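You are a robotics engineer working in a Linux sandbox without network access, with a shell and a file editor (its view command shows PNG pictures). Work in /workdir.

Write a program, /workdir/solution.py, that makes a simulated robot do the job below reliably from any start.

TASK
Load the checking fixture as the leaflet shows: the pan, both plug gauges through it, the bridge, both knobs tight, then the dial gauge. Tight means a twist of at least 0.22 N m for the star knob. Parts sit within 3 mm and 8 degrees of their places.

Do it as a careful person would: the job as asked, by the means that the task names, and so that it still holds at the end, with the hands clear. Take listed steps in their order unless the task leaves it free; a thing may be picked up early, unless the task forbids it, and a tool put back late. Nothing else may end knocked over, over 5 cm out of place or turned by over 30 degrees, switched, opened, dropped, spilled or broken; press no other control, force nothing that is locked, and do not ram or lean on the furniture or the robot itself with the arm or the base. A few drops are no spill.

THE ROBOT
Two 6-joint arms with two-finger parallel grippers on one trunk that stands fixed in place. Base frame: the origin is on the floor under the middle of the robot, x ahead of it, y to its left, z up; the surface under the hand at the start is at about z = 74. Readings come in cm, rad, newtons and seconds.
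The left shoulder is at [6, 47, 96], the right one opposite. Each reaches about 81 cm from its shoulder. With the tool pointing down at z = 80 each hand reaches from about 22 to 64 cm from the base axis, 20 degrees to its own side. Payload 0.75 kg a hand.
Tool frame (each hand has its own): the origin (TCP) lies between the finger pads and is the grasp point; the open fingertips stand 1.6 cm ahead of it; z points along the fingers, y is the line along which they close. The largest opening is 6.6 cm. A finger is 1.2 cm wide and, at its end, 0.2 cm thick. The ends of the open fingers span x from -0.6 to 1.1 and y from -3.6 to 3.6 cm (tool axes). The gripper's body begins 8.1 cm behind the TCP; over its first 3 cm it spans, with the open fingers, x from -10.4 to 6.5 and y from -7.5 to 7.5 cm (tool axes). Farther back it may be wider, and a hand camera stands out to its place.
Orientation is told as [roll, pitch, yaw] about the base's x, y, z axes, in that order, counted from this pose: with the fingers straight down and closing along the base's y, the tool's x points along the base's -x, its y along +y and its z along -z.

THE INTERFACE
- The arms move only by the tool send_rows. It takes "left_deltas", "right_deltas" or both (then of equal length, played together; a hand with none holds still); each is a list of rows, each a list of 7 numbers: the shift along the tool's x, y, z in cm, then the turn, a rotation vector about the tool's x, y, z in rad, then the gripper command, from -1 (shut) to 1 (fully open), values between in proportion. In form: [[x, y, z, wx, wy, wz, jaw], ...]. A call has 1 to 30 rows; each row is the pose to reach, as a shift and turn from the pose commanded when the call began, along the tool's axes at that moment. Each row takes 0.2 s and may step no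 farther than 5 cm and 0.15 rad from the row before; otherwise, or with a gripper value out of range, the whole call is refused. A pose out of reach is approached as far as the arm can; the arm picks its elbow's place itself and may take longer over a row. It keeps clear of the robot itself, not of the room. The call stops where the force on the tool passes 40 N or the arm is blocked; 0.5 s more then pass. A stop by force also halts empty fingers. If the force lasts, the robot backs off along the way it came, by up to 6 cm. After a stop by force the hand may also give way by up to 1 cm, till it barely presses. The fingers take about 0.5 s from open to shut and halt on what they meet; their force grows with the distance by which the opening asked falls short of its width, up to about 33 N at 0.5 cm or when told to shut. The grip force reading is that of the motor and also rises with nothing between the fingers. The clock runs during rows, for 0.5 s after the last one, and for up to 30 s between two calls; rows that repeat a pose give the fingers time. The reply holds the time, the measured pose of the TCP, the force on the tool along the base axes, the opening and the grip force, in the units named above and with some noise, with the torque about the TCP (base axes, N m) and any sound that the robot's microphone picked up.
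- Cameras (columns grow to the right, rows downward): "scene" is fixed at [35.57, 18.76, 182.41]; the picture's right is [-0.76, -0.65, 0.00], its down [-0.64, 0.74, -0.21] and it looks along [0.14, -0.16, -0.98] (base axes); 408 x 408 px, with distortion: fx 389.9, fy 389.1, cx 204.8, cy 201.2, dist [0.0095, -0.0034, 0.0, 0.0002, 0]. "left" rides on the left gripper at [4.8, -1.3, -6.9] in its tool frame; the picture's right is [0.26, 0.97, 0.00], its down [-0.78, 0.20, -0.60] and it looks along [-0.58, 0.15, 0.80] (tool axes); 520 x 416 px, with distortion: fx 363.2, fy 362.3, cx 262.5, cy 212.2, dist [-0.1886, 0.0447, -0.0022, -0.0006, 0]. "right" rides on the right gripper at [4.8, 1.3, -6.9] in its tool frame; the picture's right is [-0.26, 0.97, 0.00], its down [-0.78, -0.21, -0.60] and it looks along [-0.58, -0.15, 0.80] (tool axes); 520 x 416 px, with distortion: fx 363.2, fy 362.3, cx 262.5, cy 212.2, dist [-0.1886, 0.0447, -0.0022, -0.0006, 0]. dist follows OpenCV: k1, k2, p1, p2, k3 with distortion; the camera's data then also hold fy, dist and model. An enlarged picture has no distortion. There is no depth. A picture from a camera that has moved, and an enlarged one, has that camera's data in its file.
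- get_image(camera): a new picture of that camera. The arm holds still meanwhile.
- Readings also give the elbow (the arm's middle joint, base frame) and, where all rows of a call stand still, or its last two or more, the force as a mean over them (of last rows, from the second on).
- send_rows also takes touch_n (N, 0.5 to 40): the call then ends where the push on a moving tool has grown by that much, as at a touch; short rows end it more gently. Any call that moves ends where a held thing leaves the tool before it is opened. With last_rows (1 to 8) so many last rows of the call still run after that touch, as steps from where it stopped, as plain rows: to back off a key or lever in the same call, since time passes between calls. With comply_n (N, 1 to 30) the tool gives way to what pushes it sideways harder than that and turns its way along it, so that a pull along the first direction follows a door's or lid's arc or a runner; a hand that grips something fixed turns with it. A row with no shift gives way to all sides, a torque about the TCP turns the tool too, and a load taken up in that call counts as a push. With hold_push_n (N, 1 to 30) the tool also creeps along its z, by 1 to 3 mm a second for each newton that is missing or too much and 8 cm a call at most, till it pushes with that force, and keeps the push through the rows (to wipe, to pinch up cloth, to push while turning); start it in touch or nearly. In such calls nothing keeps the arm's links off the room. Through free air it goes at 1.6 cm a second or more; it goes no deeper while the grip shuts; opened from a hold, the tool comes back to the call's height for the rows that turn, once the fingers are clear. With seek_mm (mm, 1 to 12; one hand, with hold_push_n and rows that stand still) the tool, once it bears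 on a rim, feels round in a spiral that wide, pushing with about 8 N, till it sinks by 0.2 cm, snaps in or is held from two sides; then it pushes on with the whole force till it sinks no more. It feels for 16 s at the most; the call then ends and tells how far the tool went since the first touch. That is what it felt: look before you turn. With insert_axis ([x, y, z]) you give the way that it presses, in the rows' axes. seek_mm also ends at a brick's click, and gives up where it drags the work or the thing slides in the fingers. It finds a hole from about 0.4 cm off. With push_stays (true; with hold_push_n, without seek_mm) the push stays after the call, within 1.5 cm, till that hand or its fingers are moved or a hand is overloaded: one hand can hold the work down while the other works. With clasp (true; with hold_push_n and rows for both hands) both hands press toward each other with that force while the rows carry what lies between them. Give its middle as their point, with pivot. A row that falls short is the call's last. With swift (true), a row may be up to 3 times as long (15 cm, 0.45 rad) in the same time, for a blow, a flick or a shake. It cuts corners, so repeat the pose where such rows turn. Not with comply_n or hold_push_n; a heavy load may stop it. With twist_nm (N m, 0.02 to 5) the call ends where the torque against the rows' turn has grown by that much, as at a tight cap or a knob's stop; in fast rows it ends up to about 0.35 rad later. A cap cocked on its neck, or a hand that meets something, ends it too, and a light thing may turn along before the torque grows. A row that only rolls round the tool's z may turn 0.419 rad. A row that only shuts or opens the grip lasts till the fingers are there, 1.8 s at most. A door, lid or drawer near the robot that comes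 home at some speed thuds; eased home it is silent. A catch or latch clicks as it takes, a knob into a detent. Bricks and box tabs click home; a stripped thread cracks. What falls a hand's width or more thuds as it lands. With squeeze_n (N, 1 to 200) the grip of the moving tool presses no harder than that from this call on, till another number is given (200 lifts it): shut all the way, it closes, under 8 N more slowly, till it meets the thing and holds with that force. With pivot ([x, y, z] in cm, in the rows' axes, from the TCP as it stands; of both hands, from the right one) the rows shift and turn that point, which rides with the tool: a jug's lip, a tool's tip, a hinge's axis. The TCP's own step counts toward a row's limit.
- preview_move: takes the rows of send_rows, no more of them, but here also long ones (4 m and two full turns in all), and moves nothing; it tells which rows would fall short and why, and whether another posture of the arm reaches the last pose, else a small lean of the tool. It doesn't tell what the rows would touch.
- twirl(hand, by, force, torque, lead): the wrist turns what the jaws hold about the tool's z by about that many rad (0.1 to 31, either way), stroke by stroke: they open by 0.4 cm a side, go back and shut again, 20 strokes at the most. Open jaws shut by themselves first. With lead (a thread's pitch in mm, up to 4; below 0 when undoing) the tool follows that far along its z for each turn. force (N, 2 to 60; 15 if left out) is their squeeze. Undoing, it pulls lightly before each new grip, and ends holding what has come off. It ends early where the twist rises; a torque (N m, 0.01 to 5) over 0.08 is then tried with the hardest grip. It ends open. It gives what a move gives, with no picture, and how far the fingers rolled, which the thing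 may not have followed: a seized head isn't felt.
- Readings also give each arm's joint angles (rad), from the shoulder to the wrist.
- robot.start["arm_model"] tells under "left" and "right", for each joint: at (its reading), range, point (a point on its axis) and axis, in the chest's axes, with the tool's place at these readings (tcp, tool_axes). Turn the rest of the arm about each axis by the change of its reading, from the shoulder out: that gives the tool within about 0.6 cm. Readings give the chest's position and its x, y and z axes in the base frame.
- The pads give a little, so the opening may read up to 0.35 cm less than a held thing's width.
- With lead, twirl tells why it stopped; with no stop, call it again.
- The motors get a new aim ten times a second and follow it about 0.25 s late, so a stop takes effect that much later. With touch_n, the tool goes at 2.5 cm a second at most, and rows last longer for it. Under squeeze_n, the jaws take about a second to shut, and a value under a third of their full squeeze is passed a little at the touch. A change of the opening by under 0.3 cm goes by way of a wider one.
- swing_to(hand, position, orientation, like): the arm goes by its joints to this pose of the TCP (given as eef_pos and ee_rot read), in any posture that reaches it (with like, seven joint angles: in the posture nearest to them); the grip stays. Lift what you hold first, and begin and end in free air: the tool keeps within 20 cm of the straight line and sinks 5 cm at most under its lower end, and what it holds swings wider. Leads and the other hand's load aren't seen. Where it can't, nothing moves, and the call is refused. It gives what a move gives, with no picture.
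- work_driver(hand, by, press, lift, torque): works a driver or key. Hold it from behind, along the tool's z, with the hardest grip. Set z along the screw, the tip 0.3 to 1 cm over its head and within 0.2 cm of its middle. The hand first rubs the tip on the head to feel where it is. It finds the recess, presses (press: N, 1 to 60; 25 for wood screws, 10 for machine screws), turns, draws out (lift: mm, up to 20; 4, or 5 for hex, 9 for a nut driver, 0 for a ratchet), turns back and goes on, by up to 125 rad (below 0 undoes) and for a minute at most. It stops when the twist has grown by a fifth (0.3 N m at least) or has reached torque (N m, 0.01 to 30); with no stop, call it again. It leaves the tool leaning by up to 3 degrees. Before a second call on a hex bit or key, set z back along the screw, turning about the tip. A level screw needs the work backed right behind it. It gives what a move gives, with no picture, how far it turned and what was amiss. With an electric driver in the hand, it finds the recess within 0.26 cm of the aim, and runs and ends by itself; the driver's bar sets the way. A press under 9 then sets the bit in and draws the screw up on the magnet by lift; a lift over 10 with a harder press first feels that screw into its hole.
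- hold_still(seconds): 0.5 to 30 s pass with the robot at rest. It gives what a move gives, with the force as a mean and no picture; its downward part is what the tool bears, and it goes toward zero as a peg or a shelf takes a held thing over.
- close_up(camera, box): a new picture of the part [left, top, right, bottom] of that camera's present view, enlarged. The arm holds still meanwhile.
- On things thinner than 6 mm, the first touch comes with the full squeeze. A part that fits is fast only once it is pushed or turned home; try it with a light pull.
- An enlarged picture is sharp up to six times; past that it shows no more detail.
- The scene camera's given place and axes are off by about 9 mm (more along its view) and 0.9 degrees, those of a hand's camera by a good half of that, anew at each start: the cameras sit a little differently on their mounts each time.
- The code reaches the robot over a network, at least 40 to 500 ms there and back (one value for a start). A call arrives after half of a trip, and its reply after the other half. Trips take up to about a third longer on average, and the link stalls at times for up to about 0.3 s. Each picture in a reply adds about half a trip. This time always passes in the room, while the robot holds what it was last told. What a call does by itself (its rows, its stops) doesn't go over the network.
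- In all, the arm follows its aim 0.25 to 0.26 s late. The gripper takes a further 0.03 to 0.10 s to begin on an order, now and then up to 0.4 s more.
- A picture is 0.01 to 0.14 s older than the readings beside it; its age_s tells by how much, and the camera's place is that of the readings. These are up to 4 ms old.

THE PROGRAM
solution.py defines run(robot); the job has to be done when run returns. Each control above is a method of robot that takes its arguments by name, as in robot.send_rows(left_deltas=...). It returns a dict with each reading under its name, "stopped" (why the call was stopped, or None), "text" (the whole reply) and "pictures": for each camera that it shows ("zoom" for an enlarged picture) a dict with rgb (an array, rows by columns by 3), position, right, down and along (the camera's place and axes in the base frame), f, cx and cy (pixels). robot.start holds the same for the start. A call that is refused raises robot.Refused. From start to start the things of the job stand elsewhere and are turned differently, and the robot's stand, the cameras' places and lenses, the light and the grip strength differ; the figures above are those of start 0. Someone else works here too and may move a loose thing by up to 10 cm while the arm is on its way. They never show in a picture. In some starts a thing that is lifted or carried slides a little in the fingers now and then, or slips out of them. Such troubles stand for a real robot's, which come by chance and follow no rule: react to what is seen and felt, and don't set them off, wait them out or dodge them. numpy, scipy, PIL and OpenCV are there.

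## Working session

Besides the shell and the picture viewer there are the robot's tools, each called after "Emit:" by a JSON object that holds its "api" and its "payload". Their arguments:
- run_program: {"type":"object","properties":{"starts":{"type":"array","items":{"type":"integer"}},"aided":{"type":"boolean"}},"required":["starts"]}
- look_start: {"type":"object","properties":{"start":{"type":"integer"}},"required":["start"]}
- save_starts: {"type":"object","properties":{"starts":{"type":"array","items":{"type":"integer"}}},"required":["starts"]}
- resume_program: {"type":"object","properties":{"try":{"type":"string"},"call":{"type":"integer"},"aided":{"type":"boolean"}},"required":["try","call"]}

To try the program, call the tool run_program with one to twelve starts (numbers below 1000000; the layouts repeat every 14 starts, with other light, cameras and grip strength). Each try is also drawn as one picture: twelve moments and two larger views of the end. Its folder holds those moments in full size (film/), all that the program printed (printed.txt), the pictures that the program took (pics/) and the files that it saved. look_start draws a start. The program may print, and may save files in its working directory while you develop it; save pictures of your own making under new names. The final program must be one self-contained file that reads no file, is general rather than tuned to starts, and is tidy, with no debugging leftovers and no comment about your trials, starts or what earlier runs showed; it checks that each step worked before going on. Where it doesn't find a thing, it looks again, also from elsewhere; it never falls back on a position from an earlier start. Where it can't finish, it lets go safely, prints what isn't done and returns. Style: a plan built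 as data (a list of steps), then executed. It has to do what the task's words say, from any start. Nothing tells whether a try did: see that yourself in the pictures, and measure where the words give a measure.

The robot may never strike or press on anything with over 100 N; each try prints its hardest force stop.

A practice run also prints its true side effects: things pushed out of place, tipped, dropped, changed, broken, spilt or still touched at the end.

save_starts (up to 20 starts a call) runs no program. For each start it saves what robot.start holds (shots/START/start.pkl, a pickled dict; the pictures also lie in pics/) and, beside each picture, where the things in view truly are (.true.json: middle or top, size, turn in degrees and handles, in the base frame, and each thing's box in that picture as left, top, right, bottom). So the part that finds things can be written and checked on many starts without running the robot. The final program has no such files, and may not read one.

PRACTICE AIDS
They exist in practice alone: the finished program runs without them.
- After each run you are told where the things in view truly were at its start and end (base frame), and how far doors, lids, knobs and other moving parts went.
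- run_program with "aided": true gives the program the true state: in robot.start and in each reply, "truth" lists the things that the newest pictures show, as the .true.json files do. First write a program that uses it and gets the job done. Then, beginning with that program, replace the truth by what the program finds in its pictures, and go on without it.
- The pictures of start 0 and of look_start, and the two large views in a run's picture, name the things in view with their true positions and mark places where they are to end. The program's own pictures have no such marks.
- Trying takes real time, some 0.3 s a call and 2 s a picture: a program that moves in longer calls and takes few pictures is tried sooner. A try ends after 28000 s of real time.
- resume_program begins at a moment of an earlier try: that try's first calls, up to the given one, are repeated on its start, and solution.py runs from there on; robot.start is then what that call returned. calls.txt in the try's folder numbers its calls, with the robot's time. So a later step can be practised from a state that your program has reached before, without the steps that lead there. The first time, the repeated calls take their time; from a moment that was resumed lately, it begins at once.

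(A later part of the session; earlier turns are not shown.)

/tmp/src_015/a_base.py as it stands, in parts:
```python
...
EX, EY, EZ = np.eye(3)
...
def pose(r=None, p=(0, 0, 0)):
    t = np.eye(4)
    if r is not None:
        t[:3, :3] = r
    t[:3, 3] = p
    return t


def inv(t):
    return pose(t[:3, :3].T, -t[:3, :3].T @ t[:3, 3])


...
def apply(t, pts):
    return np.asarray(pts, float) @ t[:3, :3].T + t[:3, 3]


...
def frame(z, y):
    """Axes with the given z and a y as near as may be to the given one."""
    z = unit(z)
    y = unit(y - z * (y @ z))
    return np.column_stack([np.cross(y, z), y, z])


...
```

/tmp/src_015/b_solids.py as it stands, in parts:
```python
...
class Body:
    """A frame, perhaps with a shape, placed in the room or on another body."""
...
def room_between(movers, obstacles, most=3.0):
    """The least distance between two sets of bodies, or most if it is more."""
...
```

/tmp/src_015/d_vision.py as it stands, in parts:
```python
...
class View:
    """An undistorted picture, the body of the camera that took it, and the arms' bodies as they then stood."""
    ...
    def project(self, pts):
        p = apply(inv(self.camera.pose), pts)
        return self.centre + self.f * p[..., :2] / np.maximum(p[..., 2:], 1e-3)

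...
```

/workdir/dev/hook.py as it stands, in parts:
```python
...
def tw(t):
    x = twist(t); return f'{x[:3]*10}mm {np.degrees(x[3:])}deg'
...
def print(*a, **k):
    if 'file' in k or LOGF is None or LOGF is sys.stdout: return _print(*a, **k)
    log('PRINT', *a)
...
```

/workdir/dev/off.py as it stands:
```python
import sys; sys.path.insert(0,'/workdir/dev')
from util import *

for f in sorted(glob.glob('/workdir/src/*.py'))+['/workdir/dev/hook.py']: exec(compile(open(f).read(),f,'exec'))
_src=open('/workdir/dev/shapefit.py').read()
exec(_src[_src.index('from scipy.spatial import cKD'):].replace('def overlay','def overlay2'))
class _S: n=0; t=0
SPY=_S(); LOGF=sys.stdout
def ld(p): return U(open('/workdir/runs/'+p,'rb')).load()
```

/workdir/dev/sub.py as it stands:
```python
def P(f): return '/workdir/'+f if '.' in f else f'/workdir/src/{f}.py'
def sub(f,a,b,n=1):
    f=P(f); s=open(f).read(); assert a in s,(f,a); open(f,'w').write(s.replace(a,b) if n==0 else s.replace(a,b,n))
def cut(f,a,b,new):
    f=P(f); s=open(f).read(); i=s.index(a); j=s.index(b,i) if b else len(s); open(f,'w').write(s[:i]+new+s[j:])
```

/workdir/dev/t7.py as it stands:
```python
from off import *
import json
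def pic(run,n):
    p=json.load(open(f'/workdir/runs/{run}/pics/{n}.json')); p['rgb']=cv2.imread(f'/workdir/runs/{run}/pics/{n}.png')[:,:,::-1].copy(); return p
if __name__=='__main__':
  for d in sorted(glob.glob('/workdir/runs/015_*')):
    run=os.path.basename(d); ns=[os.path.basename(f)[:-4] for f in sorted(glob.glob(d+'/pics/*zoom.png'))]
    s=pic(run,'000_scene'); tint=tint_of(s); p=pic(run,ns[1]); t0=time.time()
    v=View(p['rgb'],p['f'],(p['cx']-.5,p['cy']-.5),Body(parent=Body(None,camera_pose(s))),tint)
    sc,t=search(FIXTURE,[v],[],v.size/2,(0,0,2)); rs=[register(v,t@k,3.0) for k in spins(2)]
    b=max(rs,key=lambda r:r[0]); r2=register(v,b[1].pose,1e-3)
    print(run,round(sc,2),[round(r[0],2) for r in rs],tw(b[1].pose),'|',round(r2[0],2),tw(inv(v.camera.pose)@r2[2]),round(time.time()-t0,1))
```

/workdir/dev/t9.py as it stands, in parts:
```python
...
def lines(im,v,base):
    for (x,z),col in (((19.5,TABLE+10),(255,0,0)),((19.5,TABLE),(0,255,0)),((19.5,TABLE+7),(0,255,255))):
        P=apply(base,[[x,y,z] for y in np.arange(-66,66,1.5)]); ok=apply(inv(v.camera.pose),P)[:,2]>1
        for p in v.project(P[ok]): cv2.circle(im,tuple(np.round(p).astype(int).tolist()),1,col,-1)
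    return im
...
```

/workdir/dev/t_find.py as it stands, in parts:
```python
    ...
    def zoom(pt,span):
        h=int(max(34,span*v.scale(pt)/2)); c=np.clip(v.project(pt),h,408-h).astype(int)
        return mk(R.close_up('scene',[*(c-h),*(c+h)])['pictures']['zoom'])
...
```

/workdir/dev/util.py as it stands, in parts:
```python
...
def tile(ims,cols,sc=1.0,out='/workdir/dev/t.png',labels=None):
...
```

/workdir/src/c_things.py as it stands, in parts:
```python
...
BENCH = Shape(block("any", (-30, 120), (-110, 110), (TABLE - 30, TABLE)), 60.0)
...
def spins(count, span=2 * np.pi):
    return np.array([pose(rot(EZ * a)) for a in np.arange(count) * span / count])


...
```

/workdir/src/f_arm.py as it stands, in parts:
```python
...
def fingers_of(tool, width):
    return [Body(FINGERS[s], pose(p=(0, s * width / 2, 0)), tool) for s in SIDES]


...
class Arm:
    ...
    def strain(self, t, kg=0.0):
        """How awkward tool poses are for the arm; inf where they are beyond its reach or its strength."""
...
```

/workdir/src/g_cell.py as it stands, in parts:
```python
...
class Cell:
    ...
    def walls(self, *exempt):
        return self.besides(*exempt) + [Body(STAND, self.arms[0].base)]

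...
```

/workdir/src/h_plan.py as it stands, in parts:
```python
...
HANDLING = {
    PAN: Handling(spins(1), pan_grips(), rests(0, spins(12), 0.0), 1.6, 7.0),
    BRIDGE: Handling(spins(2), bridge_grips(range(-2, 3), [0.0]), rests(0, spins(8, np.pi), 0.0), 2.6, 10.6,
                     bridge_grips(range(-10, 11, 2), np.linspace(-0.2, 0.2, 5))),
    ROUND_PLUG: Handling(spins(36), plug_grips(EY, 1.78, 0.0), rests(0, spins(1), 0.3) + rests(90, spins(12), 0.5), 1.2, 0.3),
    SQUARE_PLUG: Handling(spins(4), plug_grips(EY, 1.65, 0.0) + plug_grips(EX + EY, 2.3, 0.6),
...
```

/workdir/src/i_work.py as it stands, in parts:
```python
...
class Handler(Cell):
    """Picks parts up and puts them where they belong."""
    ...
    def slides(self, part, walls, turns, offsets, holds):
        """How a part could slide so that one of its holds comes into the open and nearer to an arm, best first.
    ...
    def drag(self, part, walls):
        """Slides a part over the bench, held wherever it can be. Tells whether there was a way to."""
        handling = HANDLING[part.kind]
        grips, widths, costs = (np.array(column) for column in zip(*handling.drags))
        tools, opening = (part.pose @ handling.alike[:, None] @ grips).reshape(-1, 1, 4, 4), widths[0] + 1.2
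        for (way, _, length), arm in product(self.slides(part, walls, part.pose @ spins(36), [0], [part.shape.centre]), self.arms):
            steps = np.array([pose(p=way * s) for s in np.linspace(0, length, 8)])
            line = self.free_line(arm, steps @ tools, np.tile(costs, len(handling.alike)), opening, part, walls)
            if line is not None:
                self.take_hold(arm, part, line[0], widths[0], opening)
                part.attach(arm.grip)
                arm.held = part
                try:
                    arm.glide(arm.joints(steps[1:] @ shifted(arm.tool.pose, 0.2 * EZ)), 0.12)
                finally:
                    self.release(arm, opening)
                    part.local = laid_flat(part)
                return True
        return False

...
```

Emit:
{"api": "run_program", "payload": {"starts": [221,212,213,214,215,216,217,218,219,220,222,223], "aided": true}}

```text
start 221: the program ran to its end; ended at 2687 s after 2237 calls; force stops 0; side effects: none; picture: runs/025_start221/film.png
truly, at the start (base frame, cm): cover pan middle [37.3, 15.4, 75.4], turned -4.0 degrees; round plug gauge middle [38.9, -21.0, 76.2], turned 65.0 degrees; square plug gauge middle [64.2, -23.7, 76.2], turned 2.0 degrees; clamp bridge middle [42.7, -3.5, 74.6], turned 9.0 degrees; dial gauge middle [45.7, -43.7, 76.1], turned -91.0 degrees; star knob middle [48.2, -53.6, 76.6], turned 90.0 degrees; star knob middle [41.2, -33.4, 75.0], turned -148.0 degrees
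truly, at the end (base frame, cm): cover pan middle [52.0, -21.0, 78.6], turned -90.0 degrees; round plug gauge middle [49.2, -16.5, 78.4], turned -20.0 degrees; square plug gauge middle [54.8, -25.5, 78.4], turned 0.0 degrees; clamp bridge middle [52.1, -21.0, 80.6], turned 90.0 degrees; dial gauge middle [45.7, -43.7, 76.1], turned -91.0 degrees; star knob middle [52.0, -10.4, 82.2], turned -10.0 degrees; star knob middle [20.0, -32.0, 75.7], turned -128.0 degrees
NOT DONE put the right knob on its stud

start 212: the program ran to its end; ended at 1896 s after 988 calls; force stops 0; side effects: none; picture: runs/025_start212/film.png
truly, at the start (base frame, cm): cover pan middle [36.1, 15.0, 75.4], turned 77.0 degrees; round plug gauge middle [43.2, -28.3, 76.2], turned -104.0 degrees; square plug gauge middle [38.9, -34.8, 76.2], turned -29.0 degrees; clamp bridge middle [61.0, 29.8, 74.6], turned 7.0 degrees; dial gauge middle [56.0, -24.8, 76.1], turned -41.0 degrees; star knob middle [51.2, -33.7, 76.6], turned 4.0 degrees; star knob middle [61.4, -41.7, 75.6], turned 94.0 degrees
truly, at the end (base frame, cm): cover pan middle [52.0, -6.0, 78.6], turned -90.0 degrees; round plug gauge middle [49.2, -1.5, 78.4], turned 166.0 degrees; square plug gauge middle [54.8, -10.5, 78.4], turned -180.0 degrees; clamp bridge middle [52.0, -5.9, 80.6], turned -90.0 degrees; dial gauge middle [52.1, -6.0, 80.4], turned 161.0 degrees; star knob middle [52.0, 4.6, 82.2], turned 170.0 degrees; star knob middle [52.0, -16.6, 82.2], turned 130.0 degrees
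ALL DONE

start 213: the program ran to its end; ended at 1936 s after 987 calls; force stops 0; side effects: none; picture: runs/025_start213/film.png
truly, at the start (base frame, cm): cover pan middle [37.3, 26.8, 75.4], turned 137.0 degrees; round plug gauge middle [63.1, -28.0, 76.2], turned 139.0 degrees; square plug gauge middle [34.5, -34.6, 76.2], turned -139.0 degrees; clamp bridge middle [45.7, 13.8, 74.6], turned -177.0 degrees; dial gauge middle [45.3, -20.9, 76.3], turned -162.0 degrees; star knob middle [63.0, -43.5, 75.0], turned 54.0 degrees; star knob middle [50.4, -35.4, 76.6], turned 90.0 degrees
truly, at the end (base frame, cm): cover pan middle [52.0, -6.0, 78.6], turned -90.0 degrees; round plug gauge middle [49.2, -1.5, 78.4], turned 88.0 degrees; square plug gauge middle [54.8, -10.5, 78.4], turned 90.0 degrees; clamp bridge middle [52.0, -6.0, 80.6], turned 90.0 degrees; dial gauge middle [52.0, -6.0, 80.4], turned 140.0 degrees; star knob middle [52.0, -16.6, 82.2], turned 108.0 degrees; star knob middle [52.0, 4.6, 82.2], turned 58.0 degrees
ALL DONE

start 214: the program ran to its end; ended at 1777 s after 878 calls; force stops 0; side effects: none; picture: runs/025_start214/film.png
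truly, at the start (base frame, cm): cover pan middle [44.0, 24.3, 75.4], turned 67.0 degrees; round plug gauge middle [36.4, 3.1, 76.2], turned -119.0 degrees; square plug gauge middle [44.7, -30.1, 76.2], turned -124.0 degrees; clamp bridge middle [57.9, 28.8, 74.6], turned -84.0 degrees; dial gauge middle [42.1, -14.8, 75.3], turned -35.0 degrees; star knob middle [61.7, -0.4, 75.2], turned -82.0 degrees; star knob middle [62.0, -33.0, 75.0], turned -145.0 degrees
truly, at the end (base frame, cm): cover pan middle [52.0, -1.0, 78.6], turned -90.0 degrees; round plug gauge middle [49.2, 3.5, 78.4], turned -15.0 degrees; square plug gauge middle [54.8, -5.5, 78.4], turned -90.0 degrees; clamp bridge middle [52.0, -1.0, 80.6], turned -90.0 degrees; dial gauge middle [52.0, -1.0, 80.4], turned 82.0 degrees; star knob middle [52.0, 9.6, 82.2], turned -141.0 degrees; star knob middle [52.0, -11.6, 82.2], turned 175.0 degrees
ALL DONE

start 215: the program ran to its end; ended at 1824 s after 1076 calls; force stops 0; side effects: none; picture: runs/025_start215/film.png
truly, at the start (base frame, cm): cover pan middle [47.9, 23.6, 75.4], turned 60.0 degrees; round plug gauge middle [62.6, -32.8, 74.9], turned 95.0 degrees; square plug gauge middle [67.2, -25.0, 76.2], turned -20.0 degrees; clamp bridge middle [64.6, 9.3, 74.6], turned 84.0 degrees; dial gauge middle [39.5, -23.7, 75.3], turned 134.0 degrees; star knob middle [53.1, -34.0, 76.6], turned 133.0 degrees; star knob middle [47.2, -45.4, 75.2], turned -7.0 degrees
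truly, at the end (base frame, cm): cover pan middle [52.0, -6.0, 78.6], turned -90.0 degrees; round plug gauge middle [49.2, -1.5, 78.4], turned 9.0 degrees; square plug gauge middle [54.8, -10.5, 78.4], turned 0.0 degrees; clamp bridge middle [52.0, -6.0, 80.6], turned 90.0 degrees; dial gauge middle [52.0, -6.0, 80.4], turned -87.0 degrees; star knob middle [52.0, -16.6, 82.2], turned 25.0 degrees; star knob middle [52.0, 4.6, 82.2], turned -86.0 degrees
ALL DONE

start 216: the program ran to its end; ended at 1392 s after 812 calls; force stops 0; side effects: none; picture: runs/025_start216/film.png
truly, at the start (base frame, cm): cover pan middle [44.1, 24.8, 75.4], turned 85.0 degrees; round plug gauge middle [34.1, -26.4, 76.2], turned -8.0 degrees; square plug gauge middle [38.0, -13.9, 76.2], turned -46.0 degrees; clamp bridge middle [59.3, 33.7, 74.6], turned -105.0 degrees; dial gauge middle [59.4, -27.3, 76.1], turned 75.0 degrees; star knob middle [66.4, -32.3, 75.0], turned -87.0 degrees; star knob middle [68.2, -20.0, 75.0], turned -88.0 degrees
truly, at the end (base frame, cm): cover pan middle [52.0, -1.0, 78.6], turned -90.0 degrees; round plug gauge middle [49.2, 3.5, 78.4], turned -128.0 degrees; square plug gauge middle [54.8, -5.5, 78.4], turned 90.0 degrees; clamp bridge middle [52.0, -1.1, 80.6], turned 90.0 degrees; dial gauge middle [52.1, -1.0, 80.4], turned -138.0 degrees; star knob middle [52.0, 9.6, 82.2], turned 152.0 degrees; star knob middle [52.0, -11.6, 82.2], turned 149.0 degrees
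ALL DONE

start 217: the program ran to its end; ended at 868 s after 241 calls; force stops 0; side effects: none; picture: runs/025_start217/film.png
truly, at the start (base frame, cm): 
truly, at the end (base frame, cm): 
NOT DONE get all parts within reach

start 218: the program ran to its end; ended at 1200 s after 677 calls; force stops 0; side effects: none; picture: runs/025_start218/film.png
truly, at the start (base frame, cm): cover pan middle [44.3, 31.7, 75.4], turned 100.0 degrees; round plug gauge middle [47.3, -16.2, 76.2], turned -116.0 degrees; square plug gauge middle [64.2, -30.0, 76.2], turned 85.0 degrees; clamp bridge middle [63.7, 38.2, 74.6], turned -39.0 degrees; dial gauge middle [37.6, -31.2, 75.3], turned -171.0 degrees; star knob middle [62.3, -21.9, 75.0], turned -42.0 degrees; star knob middle [51.3, -32.1, 76.6], turned -155.0 degrees
truly, at the end (base frame, cm): cover pan middle [52.0, -1.0, 78.6], turned -90.0 degrees; round plug gauge middle [49.2, 3.5, 78.4], turned 157.0 degrees; square plug gauge middle [54.8, -5.5, 78.4], turned 90.0 degrees; clamp bridge middle [52.0, -1.0, 80.6], turned -90.0 degrees; dial gauge middle [52.1, -1.0, 80.4], turned 90.0 degrees; star knob middle [52.0, -11.6, 82.2], turned -92.0 degrees; star knob middle [52.0, 9.6, 82.2], turned -34.0 degrees
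ALL DONE

start 219: the program ran to its end; ended at 1479 s after 1108 calls; force stops 0; side effects: none; picture: runs/025_start219/film.png
truly, at the start (base frame, cm): cover pan middle [42.8, 24.4, 75.4], turned 73.0 degrees; round plug gauge middle [35.7, 2.1, 76.2], turned -125.0 degrees; square plug gauge middle [65.8, -29.8, 76.2], turned 75.0 degrees; clamp bridge middle [61.9, 36.3, 74.6], turned -86.0 degrees; dial gauge middle [38.2, -6.9, 77.0], turned -109.0 degrees; star knob middle [64.5, 9.9, 75.0], turned -102.0 degrees; star knob middle [46.9, -40.4, 75.2], turned -73.0 degrees
truly, at the end (base frame, cm): cover pan middle [52.0, -1.1, 78.6], turned -90.0 degrees; round plug gauge middle [49.2, 3.5, 78.4], turned -20.0 degrees; square plug gauge middle [54.8, -5.5, 78.4], turned 90.0 degrees; clamp bridge middle [52.0, -1.0, 80.6], turned -90.0 degrees; dial gauge middle [38.2, -6.9, 77.0], turned -109.0 degrees; star knob middle [64.5, 9.9, 75.0], turned -102.0 degrees; star knob middle [46.9, -40.4, 75.2], turned -73.0 degrees
NOT DONE lay the bridge over the studs

start 220: the program ran to its end; ended at 1230 s after 692 calls; force stops 0; side effects: none; picture: runs/025_start220/film.png
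truly, at the start (base frame, cm): cover pan middle [34.5, 30.0, 75.4], turned 57.0 degrees; round plug gauge middle [36.2, -27.9, 76.2], turned -164.0 degrees; square plug gauge middle [50.3, -18.4, 76.2], turned 149.0 degrees; clamp bridge middle [65.4, 28.5, 74.6], turned -35.0 degrees; dial gauge middle [64.8, -32.6, 75.3], turned -114.0 degrees; star knob middle [61.6, -18.7, 75.0], turned -6.0 degrees; star knob middle [39.7, -18.5, 75.0], turned 89.0 degrees
truly, at the end (base frame, cm): cover pan middle [52.0, -1.0, 78.6], turned -90.0 degrees; round plug gauge middle [49.2, 3.6, 78.4], turned 79.0 degrees; square plug gauge middle [54.8, -5.5, 78.4], turned 180.0 degrees; clamp bridge middle [52.0, -1.0, 80.6], turned -90.0 degrees; dial gauge middle [52.0, -0.9, 80.4], turned 162.0 degrees; star knob middle [52.0, -11.6, 82.2], turned -99.0 degrees; star knob middle [52.0, 9.6, 82.2], turned -146.0 degrees
ALL DONE

start 222: the program ran to its end; ended at 1341 s after 695 calls; force stops 0; side effects: none; picture: runs/025_start222/film.png
truly, at the start (base frame, cm): cover pan middle [40.8, 25.6, 75.4], turned -45.0 degrees; round plug gauge middle [38.9, -0.7, 76.2], turned 74.0 degrees; square plug gauge middle [41.8, -31.8, 76.2], turned -96.0 degrees; clamp bridge middle [55.6, 32.7, 74.6], turned -101.0 degrees; dial gauge middle [61.2, -9.7, 76.3], turned -92.0 degrees; star knob middle [58.7, -44.5, 75.0], turned -127.0 degrees; star knob middle [41.6, -13.0, 75.0], turned 124.0 degrees
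truly, at the end (base frame, cm): cover pan middle [52.0, -1.0, 78.6], turned -90.0 degrees; round plug gauge middle [49.2, 3.5, 78.4], turned 114.0 degrees; square plug gauge middle [54.8, -5.5, 78.4], turned 90.0 degrees; clamp bridge middle [52.0, -1.1, 80.6], turned 90.0 degrees; dial gauge middle [52.0, -1.0, 80.4], turned 115.0 degrees; star knob middle [52.0, 9.6, 82.2], turned -2.0 degrees; star knob middle [52.0, -11.6, 82.2], turned 73.0 degrees
ALL DONE

start 223: the program ran to its end; ended at 1919 s after 1136 calls; force stops 0; side effects: none; picture: runs/025_start223/film.png
truly, at the start (base frame, cm): cover pan middle [43.8, 27.4, 75.4], turned 112.0 degrees; round plug gauge middle [47.2, 8.8, 76.2], turned 146.0 degrees; square plug gauge middle [41.5, -5.4, 76.2], turned 8.0 degrees; clamp bridge middle [64.3, 39.9, 74.6], turned 59.0 degrees; dial gauge middle [58.4, -35.0, 76.1], turned -117.0 degrees; star knob middle [59.7, -24.0, 76.6], turned -73.0 degrees; star knob middle [68.7, -32.8, 75.0], turned -87.0 degrees
truly, at the end (base frame, cm): cover pan middle [57.0, 4.0, 78.6], turned -90.0 degrees; round plug gauge middle [54.2, 8.5, 78.4], turned 151.0 degrees; square plug gauge middle [59.8, -0.5, 78.4], turned -1.0 degrees; clamp bridge middle [57.1, 4.0, 80.6], turned -90.0 degrees; dial gauge middle [57.0, 3.9, 80.4], turned 160.0 degrees; star knob middle [57.0, 14.6, 82.2], turned 18.0 degrees; star knob middle [57.0, -6.6, 82.2], turned -175.0 degrees
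ALL DONE
```

```bash
cd /workdir; grep -v settle runs/025_start217/log.txt | cut -c1-230 | head -50
```

```text
[0 0s] STEP find the fixture
[9 12s] find leaflet leafle [82.21 -8.11 87.3 ] tilt 0.0
[10 12s] find rack rack [ 52.47 -30.42  76.8 ] tilt 0.0
[11 12s] find bridge bridge [55.01 13.75 74.59] tilt 0.0
[15 12s] find pan pan [45.84 26.53 75.4 ] tilt 0.0
[17 12s] find round plug gauge round  [38.83 -4.92 76.21] tilt 0.8
[18 12s] find square plug gauge square [ 61.73 -17.02  76.2 ] tilt 0.4
[20 12s] find star knob star k [ 44.55 -18.03  75.02] tilt 1.9
[28 12s] find star knob NONE
[36 12s] find dial gauge dial g [ 41.73 -33.2   76.11] tilt 90.3
[36 12s] STEP calibrate the left arm
[59 100s] calibrated left base [-1.05 -0.72  0.02] [ 0.02  0.02 -0.85] off [ 0.06  0.2  -0.26 -1.95 -0.23  0.2 ] mount [-0.09  0.77 -0.49] [ 0.39 -0.08 -0.11] chi [1.0, 0.0, 1.0, 1.0, -1.0, 1.0, -1.0, 2.0, -1.0, 1.0, -1.0]
[59 100s] STEP calibrate the right arm
[83 161s] calibrated right base [-0.86 -0.69 -0.02] [ 0.02  0.08 -0.21] off [ 0.    0.01 -0.23 -0.08 -0.66  0.67] mount [-0.28  0.06 -0.05] [-0.44 -0.29 -0.05] chi [3.0, 2.0, 1.0, 1.0, -1.0, 3.0, -1.0, 3.0, -1.0, 2.0, -1.0]
[84 163s] CHECKPOINT calibrate the right arm
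[84 163s] STEP get all parts within reach
[86 163s] find star knob star k [ 39.88 -37.89  75.03] tilt 178.5
[86 163s] route pan 3.0 l@s0(40,28) lean40 a40 o1.8 c1.2 > l@0(47,1) lean40 a40 o1.8 c1.8
[86 163s] route round  0.8 l@s0(39,-5) lean21 a20 o1.8 c0.3 > l@0(49,3) lean20 a20 o1.2 c0.5
[86 163s] route square 1.3 r@s0(62,-17) lean20 a20 o1.8 c0.0 > r@0(54,-6) lean20 a20 o1.2 c1.2
[86 163s] route bridge inf 
[86 163s] route star k 1.3 r@s0(45,-18) lean2 a0 o1.8 c0.0 > r@1(29,0) lean0 a0 o1.8 c0.0 > l@1(29,-0) lean10 a10 o1.8 c0.0 > l@0(52,9) lean10 a10 o1.8 c0.0
[86 163s] route star k 5.4 r@s143(40,-39) lean49 a120 o1.8 c1.7 > r@5(29,-0) lean35 a120 o1.8 c0.9 > l@5(29,1) lean55 a30 o1.8 c0.8 > l@0(52,9) lean30 a30 o1.8 c0.3
[86 163s] route star k 4.9 r@s143(40,-39) lean49 a120 o1.8 c1.7 > r@85(55,-52) lean35 a120 o1.8 c0.6 > r@85(54,-53) lean55 a30 o1.8 c0.6 > r@0(52,-13) lean30 a30 o1.8 c0.3
[86 163s] route dial g 1.1 r@s0(40,-36) lean51 a40 o1.8 c0.6 > r@0(51,-3) lean40 a40 o1.8 c0.4
[86 163s] route pan 4.1 l@s0(41,25) lean0 a0 o1.8 c0.0 > l@7(50,38) lean0 a0 o1.8 c0.1 > l@7(50,41) lean32 a32 o1.8 c0.8 > l@0(47,1) lean32 a32 o1.8 c2.0
[86 163s] route bridge inf 
[86 163s] route bridge inf 
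[94 199s] inspect left bridge [54.95 13.76 74.59] tilt 0.0 moved [-0.05  0.    0.  ] low 0.00 score 0.55
[94 199s] route bridge inf 
[94 199s] route pan 4.1 l@s0(41,25) lean0 a0 o1.8 c0.0 > l@7(50,38) lean0 a0 o1.8 c0.1 > l@7(50,41) lean32 a32 o1.8 c0.8 > l@0(47,1) lean32 a32 o1.8 c2.0
[94 199s] route pan 4.1 l@s0(41,25) lean0 a0 o1.8 c0.0 > l@7(50,38) lean0 a0 o1.8 c0.1 > l@7(50,41) lean32 a32 o1.8 c0.8 > l@0(47,1) lean32 a32 o1.8 c2.0
[100 210s] inspect left pan [45.82 26.49 75.4 ] tilt 0.0 moved [-0.02 -0.03 -0.  ] low -0.00 score 0.60
[100 210s] route pan 4.1 l@s0(41,25) lean0 a0 o1.8 c0.0 > l@7(50,38) lean0 a0 o1.8 c0.1 > l@7(50,41) lean32 a32 o1.8 c0.8 > l@0(47,1) lean32 a32 o1.8 c2.0
[113 231s] gauge S pan [45.7 26.6 79.3] tilt 0.5 score 0.52 change [0.17 0.14 0.11]mm [ 1.2   0.34 -0.02]deg
[113 231s] picked pan width 0.16 of 0.2
[113 231s] route pan 4.0 l@9(50,38) lean1 a1 o1.8 c0.0 > l@9(50,41) lean32 a32 o1.8 c0.8 > l@0(47,1) lean32 a32 o1.8 c2.0
[117 236s] gauge S pan [54.58 38.05 79.38] tilt 0.3 score 0.58 change [-0.01  0.03 -0.04]mm [ 0.11  0.04 -0.1 ]deg
[117 236s] route pan 4.0 l@11(50,38) lean1 a1 o1.8 c0.0 > l@11(50,41) lean32 a32 o1.8 c0.8 > l@0(47,1) lean32 a32 o1.8 c2.0
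[119 241s] trim 1 calls; miss [-0.7   0.46 -0.16] [ 0.43 -0.2   0.35] above 1.14
[126 248s] press 7 calls; above 0.01 off [0.22 0.34 0.13] [ 0.39 -0.46  0.08] F [-0.2, 1.5, 6.5]
[129 252s] PRINT Trying again: the bridge was hemmed in
[129 252s] route pan 2.8 l@s0(50,41) lean32 a32 o1.8 c0.8 > l@0(47,1) lean32 a32 o1.8 c2.0
[129 252s] route round  0.8 l@s0(39,-5) lean21 a20 o1.8 c0.3 > l@0(49,3) lean20 a20 o1.2 c0.5
[129 252s] route square 1.3 r@s0(62,-17) lean20 a20 o1.8 c0.0 > r@0(54,-6) lean20 a20 o1.2 c1.2
[129 252s] route bridge inf 
[129 252s] route star k 1.3 r@s0(45,-18) lean2 a0 o1.8 c0.0 > r@1(29,0) lean0 a0 o1.8 c0.0 > l@1(29,-0) lean10 a10 o1.8 c0.0 > l@0(52,9) lean10 a10 o1.8 c0.0
[129 252s] route star k 5.4 r@s143(40,-39) lean49 a120 o1.8 c1.7 > r@5(29,-0) lean35 a120 o1.8 c0.9 > l@5(29,1) lean55 a30 o1.8 c0.8 > l@0(52,9) lean30 a30 o1.8 c0.3
[129 252s] route star k 4.9 r@s143(40,-39) lean49 a120 o1.8 c1.7 > r@85(55,-52) lean35 a120 o1.8 c0.6 > r@85(54,-53) lean55 a30 o1.8 c0.6 > r@0(52,-13) lean30 a30 o1.8 c0.3
[129 252s] route dial g 1.1 r@s0(40,-36) lean51 a40 o1.8 c0.6 > r@0(51,-3) lean40 a40 o1.8 c0.4
```

```bash
cd /workdir && grep -v settle runs/025_start219/log.txt | cut -c1-200 | awk '/STEP lay/,0' | head -50
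```

```text
[256 393s] STEP lay the bridge over the studs
[256 393s] route bridge 0.6 l@s0(62,38) lean36 a36 o1.8 c0.2 > l@0(52,1) lean36 a36 o1.8 c0.4
[262 405s] inspect left bridge [61.69 37.54 74.6 ] tilt 0.0 moved [-0.01  0.09  0.01] low 0.01 score 0.54
[262 405s] route bridge 0.6 l@s0(62,38) lean36 a36 o1.8 c0.2 > l@0(52,1) lean36 a36 o1.8 c0.4
[275 421s] gauge S bridge [61.44 37.56 78.37] tilt 0.5 score 0.68 change [ 0.37 -0.1   0.79]mm [-0.45  0.19  0.06]deg
[275 421s] picked bridge width 2.57 of 2.6
[275 421s] route bridge 0.2 l@0(52,1) lean36 a36 o1.8 c0.2
[284 443s] gauge W bridge [52.12  0.09 88.48] tilt 1.9 score 0.49 change [-4.37 -0.53  4.5 ]mm [-0.82 -0.03 -0.97]deg
[284 443s] route bridge 0.2 l@0(52,1) lean36 a36 o1.8 c0.2
[290 449s] gauge W bridge [51.8   0.2  84.13] tilt 0.6 score 0.46 change [ 0.36 -0.13  0.22]mm [0.34 0.08 0.15]deg
[291 451s] trim 1 calls; miss [-0.59 -0.13  0.07] [-0.22 -0.58  0.14] above 1.22
[295 456s]   ! send_rows stopped in row 2 (left hand): the held thing left the tool; the commanded pose is now the measured one []
[295 456s] press 4 calls; above 2.58 off [-0.05 -2.34 25.83] [-0.28 -1.2  -0.1 ] F [5.5, -4.5, 0.9]
[297 458s] PRINT Trying again: the bridge has slipped out
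[301 459s] find bridge NONE
[308 478s] find bridge NONE
[311 478s] find bridge NONE
[314 478s] find bridge NONE
[315 478s] find bridge NONE
[318 478s] find bridge NONE
[319 478s] find bridge NONE
[322 478s] find bridge NONE
[323 478s] find bridge NONE
[324 478s] find bridge NONE
[325 478s] find bridge NONE
[326 478s] find bridge NONE
[331 501s] find bridge NONE
[336 510s] find bridge NONE
[339 518s] find bridge NONE
[342 522s] find bridge NONE
[347 526s] find bridge NONE
[350 533s] find bridge NONE
[353 536s] find bridge NONE
[356 540s] find bridge NONE
[359 544s] find bridge NONE
[362 547s] find bridge NONE
[362 547s] PRINT Trying again: can't find the bridge
[365 547s] find bridge NONE
[370 558s] find bridge NONE
[373 558s] find bridge NONE
[376 558s] find bridge NONE
[377 558s] find bridge NONE
[380 558s] find bridge NONE
[381 558s] find bridge NONE
[384 558s] find bridge NONE
[385 558s] find bridge NONE
[386 558s] find bridge NONE
[387 558s] find bridge NONE
[388 558s] find bridge NONE
[393 582s] find bridge NONE
```

```bash
cd /workdir && grep -v "settle\|route" runs/025_start217/log.txt | cut -c1-230 | tail -n +26 | head -40; tail -5 runs/025_start217/calls.txt; grep -v "settle\|route" runs/019_start203/log.txt | cut -c1-200 | sed -n 15,30p
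```

```text
[135 281s] inspect left bridge [55.01 13.75 74.59] tilt 0.0 moved [ 0.06 -0.01 -0.  ] low 0.00 score 0.60
[147 334s] PRINT Trying again: the bridge was hemmed in
[149 334s] find bridge bridge [49.1  13.57 74.59] tilt 0.0
[155 363s] inspect left bridge [49.1  13.56 74.59] tilt 0.0 moved [-0. -0.  0.] low -0.00 score 0.56
[168 401s] PRINT Trying again: the bridge was hemmed in
[171 401s] find bridge bridge [47.15 13.51 74.59] tilt 0.0
[177 431s] inspect left bridge [47.13 13.44 74.59] tilt 0.0 moved [-0.02 -0.06 -0.  ] low -0.00 score 0.57
[177 431s] PRINT Trying again: the bridge can't be taken where it lies
[179 431s] find bridge bridge [47.15 13.5  74.59] tilt 0.0
[183 468s] inspect left bridge [47.12 13.53 74.59] tilt 0.0 moved [-0.02  0.03 -0.  ] low -0.00 score 0.62
[183 468s] PRINT Trying again: the bridge can't be taken where it lies
[188 468s] find bridge bridge [47.14 13.52 74.59] tilt 0.0
[192 514s] inspect left bridge [47.18 13.52 74.59] tilt 0.0 moved [ 0.04 -0.    0.  ] low -0.00 score 0.49
[192 514s] PRINT Trying again: the bridge can't be taken where it lies
[194 514s] find bridge bridge [47.15 13.5  74.59] tilt 0.0
[198 559s] inspect left bridge [47.15 13.52 74.59] tilt 0.0 moved [-0.    0.02 -0.  ] low -0.00 score 0.54
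[198 559s] PRINT Trying again: the bridge can't be taken where it lies
[200 559s] find bridge bridge [47.14 13.5  74.59] tilt 0.0
[204 600s] inspect left bridge [47.17 13.49 74.59] tilt 0.0 moved [ 0.03 -0.01  0.  ] low -0.00 score 0.53
[204 600s] PRINT Trying again: the bridge can't be taken where it lies
[206 600s] find bridge bridge [47.15 13.5  74.59] tilt 0.0
[210 640s] inspect left bridge [47.15 13.46 74.59] tilt 0.0 moved [-0.   -0.05 -0.  ] low -0.00 score 0.53
[210 640s] PRINT Trying again: the bridge can't be taken where it lies
[212 640s] find bridge bridge [47.14 13.52 74.59] tilt 0.0
[216 680s] inspect left bridge [47.16 13.45 74.59] tilt 0.0 moved [ 0.02 -0.06  0.  ] low -0.00 score 0.53
[216 680s] PRINT Trying again: the bridge can't be taken where it lies
[218 680s] find bridge bridge [47.15 13.51 74.59] tilt 0.0
[222 720s] inspect left bridge [47.01 13.53 74.59] tilt 0.0 moved [-0.13  0.03  0.  ] low -0.00 score 0.46
[222 720s] PRINT Trying again: the bridge can't be taken where it lies
[224 720s] find bridge bridge [47.14 13.5  74.59] tilt 0.0
[228 762s] inspect left bridge [47.11 13.54 74.59] tilt 0.0 moved [-0.03  0.04  0.  ] low -0.00 score 0.41
[228 762s] PRINT Trying again: the bridge can't be taken where it lies
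[230 762s] find bridge bridge [47.15 13.51 74.59] tilt 0.0
[234 803s] inspect left bridge [47.   13.52 74.59] tilt 0.0 moved [-0.15  0.02  0.  ] low 0.00 score 0.42
[234 803s] PRINT Trying again: the bridge can't be taken where it lies
[236 803s] find bridge bridge [47.14 13.51 74.59] tilt 0.0
[240 846s] inspect left bridge [47.17 13.52 74.59] tilt 0.0 moved [0.03 0.01 0.  ] low 0.00 score 0.46
[240 846s] PRINT Trying again: the bridge can't be taken where it lies
[241 868s] NOT DONE get all parts within reach
237 840.1 s close_up
238 844.6 s send_rows
239 845.6 s send_rows
240 845.7 s close_up
241 868.2 s send_rows
[84 170s] CHECKPOINT calibrate the right arm
[84 170s] STEP get all parts within reach
[87 170s] find round plug gauge NONE
[88 170s] find star knob star k [ 39.97 -37.48  75.14] tilt 11.4
[93 181s] find round plug gauge NONE
[95 181s] find round plug gauge NONE
[96 181s] find round plug gauge NONE
[97 181s] find round plug gauge NONE
[98 181s] find round plug gauge NONE
[99 181s] find round plug gauge NONE
[100 181s] find round plug gauge NONE
[101 181s] find round plug gauge NONE
[102 181s] find round plug gauge NONE
[103 181s] find round plug gauge NONE
[104 181s] find round plug gauge NONE
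[108 193s] find round plug gauge round  [38.44 -4.83 76.2 ] tilt 0.1
```

View /workdir/runs/025_start217/film.png

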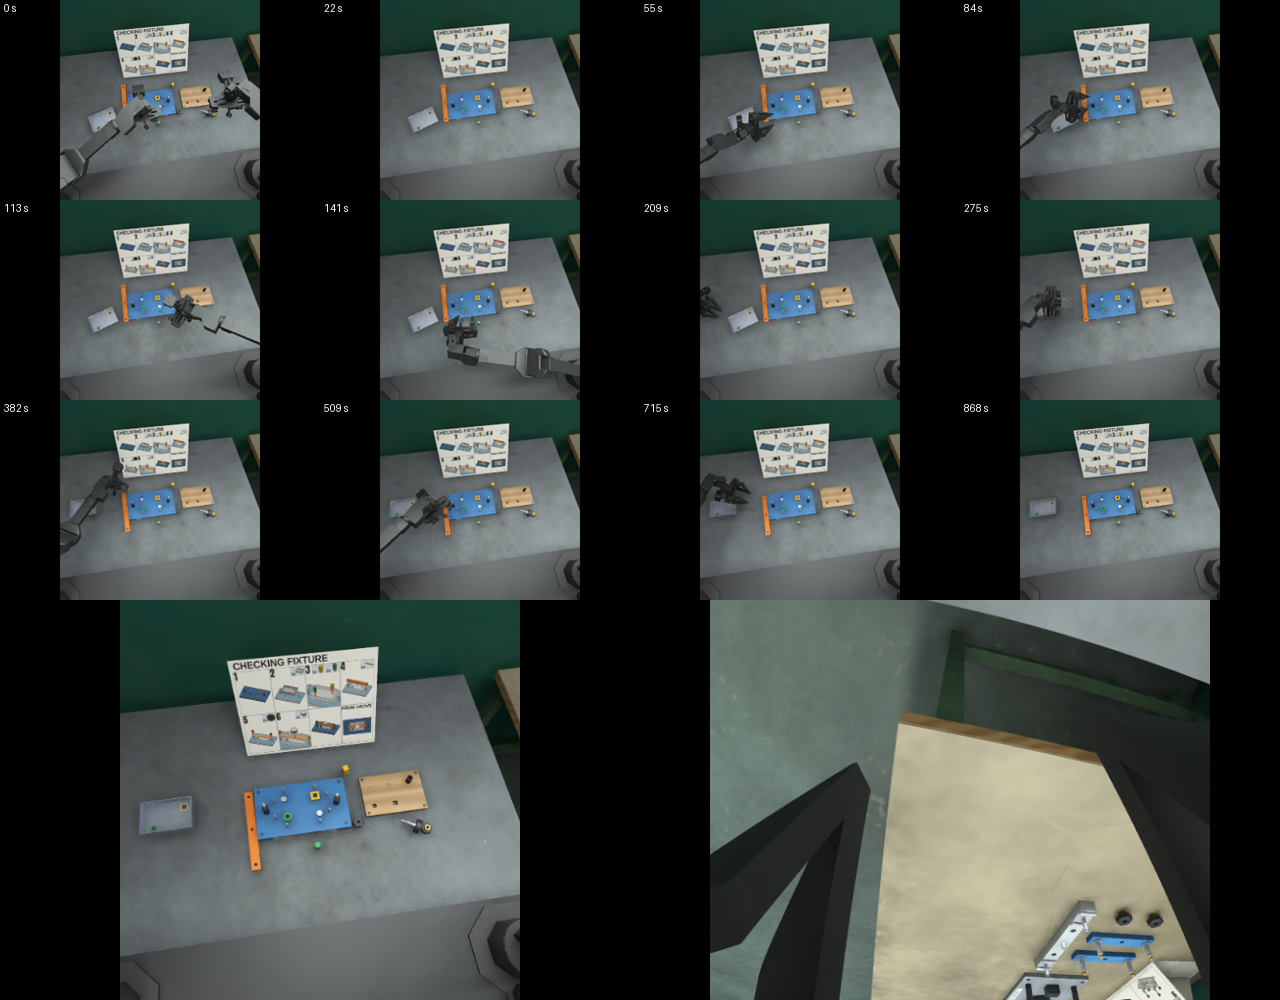

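```bash
cd /workdir && grep -v "settle" runs/019_start203/log.txt | cut -c1-200 | grep -n "bridge" | head -12; cat > dev/t13.py <<'E'
from off import *
for f in ('0135','0177'):
    c,L,a=ld(f'025_start217/dbg/{f}_inspect.pkl'); part=a[1]; walls=c.walls(part)
    t0=time.time(); S=c.slides(part, walls, part.pose @ spins(36), [0], [part.shape.centre]); print(len(S),S[:3],time.time()-t0)
    handling = HANDLING[part.kind]
    grips, widths, costs = (np.array(column) for column in zip(*handling.drags))
    tools, opening = (part.pose @ handling.alike[:, None] @ grips).reshape(-1, 1, 4, 4), widths[0] + 1.2
    for (way,_,length),arm in list(product(S,c.arms))[:4]:
        steps = np.array([pose(p=way * s) for s in np.linspace(0, length, 8)]); lines=steps@tools
        cs=np.tile(costs,2)+arm.strain(lines).max(1); o=np.argsort(cs)
        ok=[k for k,i in enumerate(o[:np.isfinite(cs).sum()][:400]) if room_between(fingers_of(Body(None,lines[i][0]),opening),walls+[part,Body(BENCH)],.15)>=.15]
        print(arm.name,np.isfinite(cs).sum(),ok[:5])
E
OMP_NUM_THREADS=1 python3 dev/t13.py
```

```text
4:[11 12s] find bridge bridge [54.27 14.16 74.59] tilt 0.0
34:[108 193s] route bridge inf 
39:[108 193s] route bridge inf 
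40:[108 193s] route bridge inf 
41:[114 213s] inspect left bridge [54.28 14.17 74.59] tilt 0.0 moved [0.01 0.01 0.  ] low 0.00 score 0.55
42:[114 213s] route bridge inf 
54:[148 271s] PRINT Trying again: the bridge was hemmed in
58:[148 271s] route bridge inf 
63:[148 271s] route bridge inf 
64:[148 271s] route bridge inf 
65:[154 288s] inspect left bridge [54.28 14.16 74.59] tilt 0.0 moved [-0.   -0.01  0.  ] low 0.00 score 0.53
66:[154 288s] route bridge inf 
124 [[array([-0.35,  0.94,  0.  ]), 0, np.float64(8.0)], [array([-0.19,  0.98,  0.  ]), 0, np.float64(8.0)], [array([-0.65,  0.76,  0.  ]), 0, np.float64(10.0)]] 0.3184661865234375
left 918 [290, 294, 307, 327, 380]
right 0 []
left 914 [281, 294, 305, 316, 367]
right 0 []
112 [[array([-0.02,  1.  ,  0.  ]), 0, np.float64(8.0)], [array([-0.2 ,  0.98,  0.  ]), 0, np.float64(8.0)], [array([0.32, 0.95, 0.  ]), 0, np.float64(8.0)]] 0.20850300788879395
left 1261 [93, 96, 100, 111, 114]
right 0 []
left 1259 [91, 94, 98, 110, 115]
right 0 []
```

```bash
cd /workdir && cat > /tmp/e.py <<'E'
from sub import *
sub('i_work','''        tools, opening = (part.pose @ handling.alike[:, None] @ grips).reshape(-1, 1, 4, 4), widths[0] + 1.2
''','''        tools, opening = (part.pose @ handling.alike[:, None] @ grips).reshape(-1, 4, 4), widths[0] + 1.2
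        fits = [room_between(fingers_of(Body(None, tool), opening), [*walls, part, Body(BENCH)], 0.15) >= 0.15 for tool in tools]
        tools, costs = tools[fits, None], np.tile(costs, len(handling.alike))[fits]
''')
sub('i_work','steps @ tools, np.tile(costs, len(handling.alike)), opening','steps @ tools, costs, opening')
E
PYTHONPATH=dev python3 /tmp/e.py; cat > dev/t13.py <<'E'
from off import *
class Stop(Exception): pass
def th(c,arm,part,goal,w,o): print(arm.name,tw(inv(part.pose)@goal)); raise Stop
Handler.take_hold=th
for f in ('025_start217/dbg/0094','025_start217/dbg/0135','025_start217/dbg/0177','019_start203/dbg/0114'):
    c,L,a=ld(f+'_inspect.pkl'); part=a[1]; t0=time.time()
    try: print(c.drag(part,c.walls(part)))
    except Stop: pass
    print(time.time()-t0)
E
OMP_NUM_THREADS=1 python3 dev/t13.py; grep -v settle runs/025_start221/log.txt | cut -c1-200 | awk '/STEP put the right knob/,0' | grep -v NONE | head -40
```

```text
left [  1.01 -97.6   22.13]mm [110.87 113.88 -35.73]deg
3.3944785594940186
left [  0.   -77.6   20.48]mm [110.4  110.4  -29.58]deg
2.375532627105713
left [ 0.  57.  18.6]mm [-127.28 -127.28    0.  ]deg
2.0222175121307373
left [  1.01 -97.6   22.13]mm [110.87 113.88 -35.73]deg
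2.772427797317505
[469 721s] STEP put the right knob on its stud
[469 721s] route star k 0.0 r@s0(42,-33) lean2 a0 o1.8 c0.0 > r@0(53,-31) lean0 a0 o1.8 c0.0
[475 733s] inspect right star k [ 41.71 -33.11  74.91] tilt 0.5 moved [ 0.08  0.03 -0.11] low -0.09 score 0.55
[475 733s] route star k 0.0 r@s0(42,-33) lean1 a0 o1.8 c0.0 > r@0(53,-31) lean0 a0 o1.8 c0.0
[487 752s] gauge S star k [ 41.58 -33.19  79.37] tilt 1.7 score 0.69 change [-0.1   0.15 -0.22]mm [ 0.34 -1.05  0.88]deg
[487 752s] picked star knob width 3.23 of 3.3
[487 752s] route star k 0.0 r@0(53,-31) lean1 a1 o1.8 c0.0
[488 756s]   ! send_rows stopped in row 13 (right hand): the held thing left the tool; the commanded pose is now the measured one ['heard: thud']
[488 756s] PRINT Trying again: the right arm was stopped on its way
[631 924s] PRINT Trying again: can't find the star knob
[764 1077s] PRINT Trying again: can't find the star knob
[894 1225s] PRINT Trying again: can't find the star knob
[1027 1364s] PRINT Trying again: can't find the star knob
[1162 1495s] PRINT Trying again: can't find the star knob
[1294 1633s] PRINT Trying again: can't find the star knob
[1427 1775s] PRINT Trying again: can't find the star knob
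[1562 1913s] PRINT Trying again: can't find the star knob
[1695 2056s] PRINT Trying again: can't find the star knob
[1831 2204s] PRINT Trying again: can't find the star knob
[1966 2356s] PRINT Trying again: can't find the star knob
[2100 2520s] PRINT Trying again: can't find the star knob
[2235 2676s] PRINT Trying again: can't find the star knob
[2237 2687s] NOT DONE put the right knob on its stud
```

```bash
cd /workdir && cat > dev/t14.py <<'E'
from t7 import *
ims=[]
for run in ('025_start221','025_start212','025_start213','025_start214','025_start218','025_start223'):
    ck=sorted(glob.glob(f'/workdir/runs/{run}/dbg/ck_*'))[0]; c,_,_=ld(ck.split('runs/')[1])
    ns=sorted(glob.glob(f'/workdir/runs/{run}/pics/00*zoom.png')); p=pic(run,os.path.basename(ns[0])[:-4])
    v=View(p['rgb'],p['f'],(p['cx']-.5,p['cy']-.5),Body(parent=c.overhead))
    a,b=[x.shoulder for x in c.arms]; base=pose(frame(EZ,a-b),(a+b)/2-[6,0,96]); print(run,c.overhead.pose[:3,3],a,b,np.linalg.norm(a-b))
    im=cv2.resize((255*(p['rgb']/255)**.6).astype(np.uint8),None,fx=1.5,fy=1.5,interpolation=cv2.INTER_CUBIC)
    for x,z,col in ((18,74,(0,255,255)),(18,83.3,(255,0,0))):
        for y in range(-66,67,6):
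            u=v.project(apply(base,[x,y,z]))*1.5+.25; cv2.circle(im,tuple(np.round(u*16).astype(int).tolist()),16,col,-1,cv2.LINE_AA,4)
    ims.append(im)
cv2.imwrite('/workdir/dev/t.png',np.vstack([np.hstack(ims[:3]),np.hstack(ims[3:])])[:,:,::-1])
E
OMP_NUM_THREADS=1 python3 dev/t14.py
```

```text
025_start221 [ 26.21 -16.77 180.5 ] [ 5.57 47.09 96.04] [  6.17 -46.89  95.95] 93.99016466581227
025_start212 [ 23.4   17.62 181.13] [ 4.64 47.99 96.08] [  5.24 -45.87  96.05] 93.85963512263106
025_start213 [ 10.77   1.22 185.14] [ 4.29 46.89 96.03] [  5.91 -46.45  95.98] 93.34526353626751
025_start214 [ -3.41   9.56 208.85] [ 4.98 48.45 96.05] [  5.89 -45.26  96.03] 93.70919819101076
025_start218 [-20.74 -90.48 210.29] [ 5.05 46.79 96.07] [  6.38 -47.    96.02] 93.79836565474251
025_start223 [ 28.67  33.15 183.7 ] [ 6.46 46.03 96.13] [  4.   -47.97  96.05] 94.03361077821063
```

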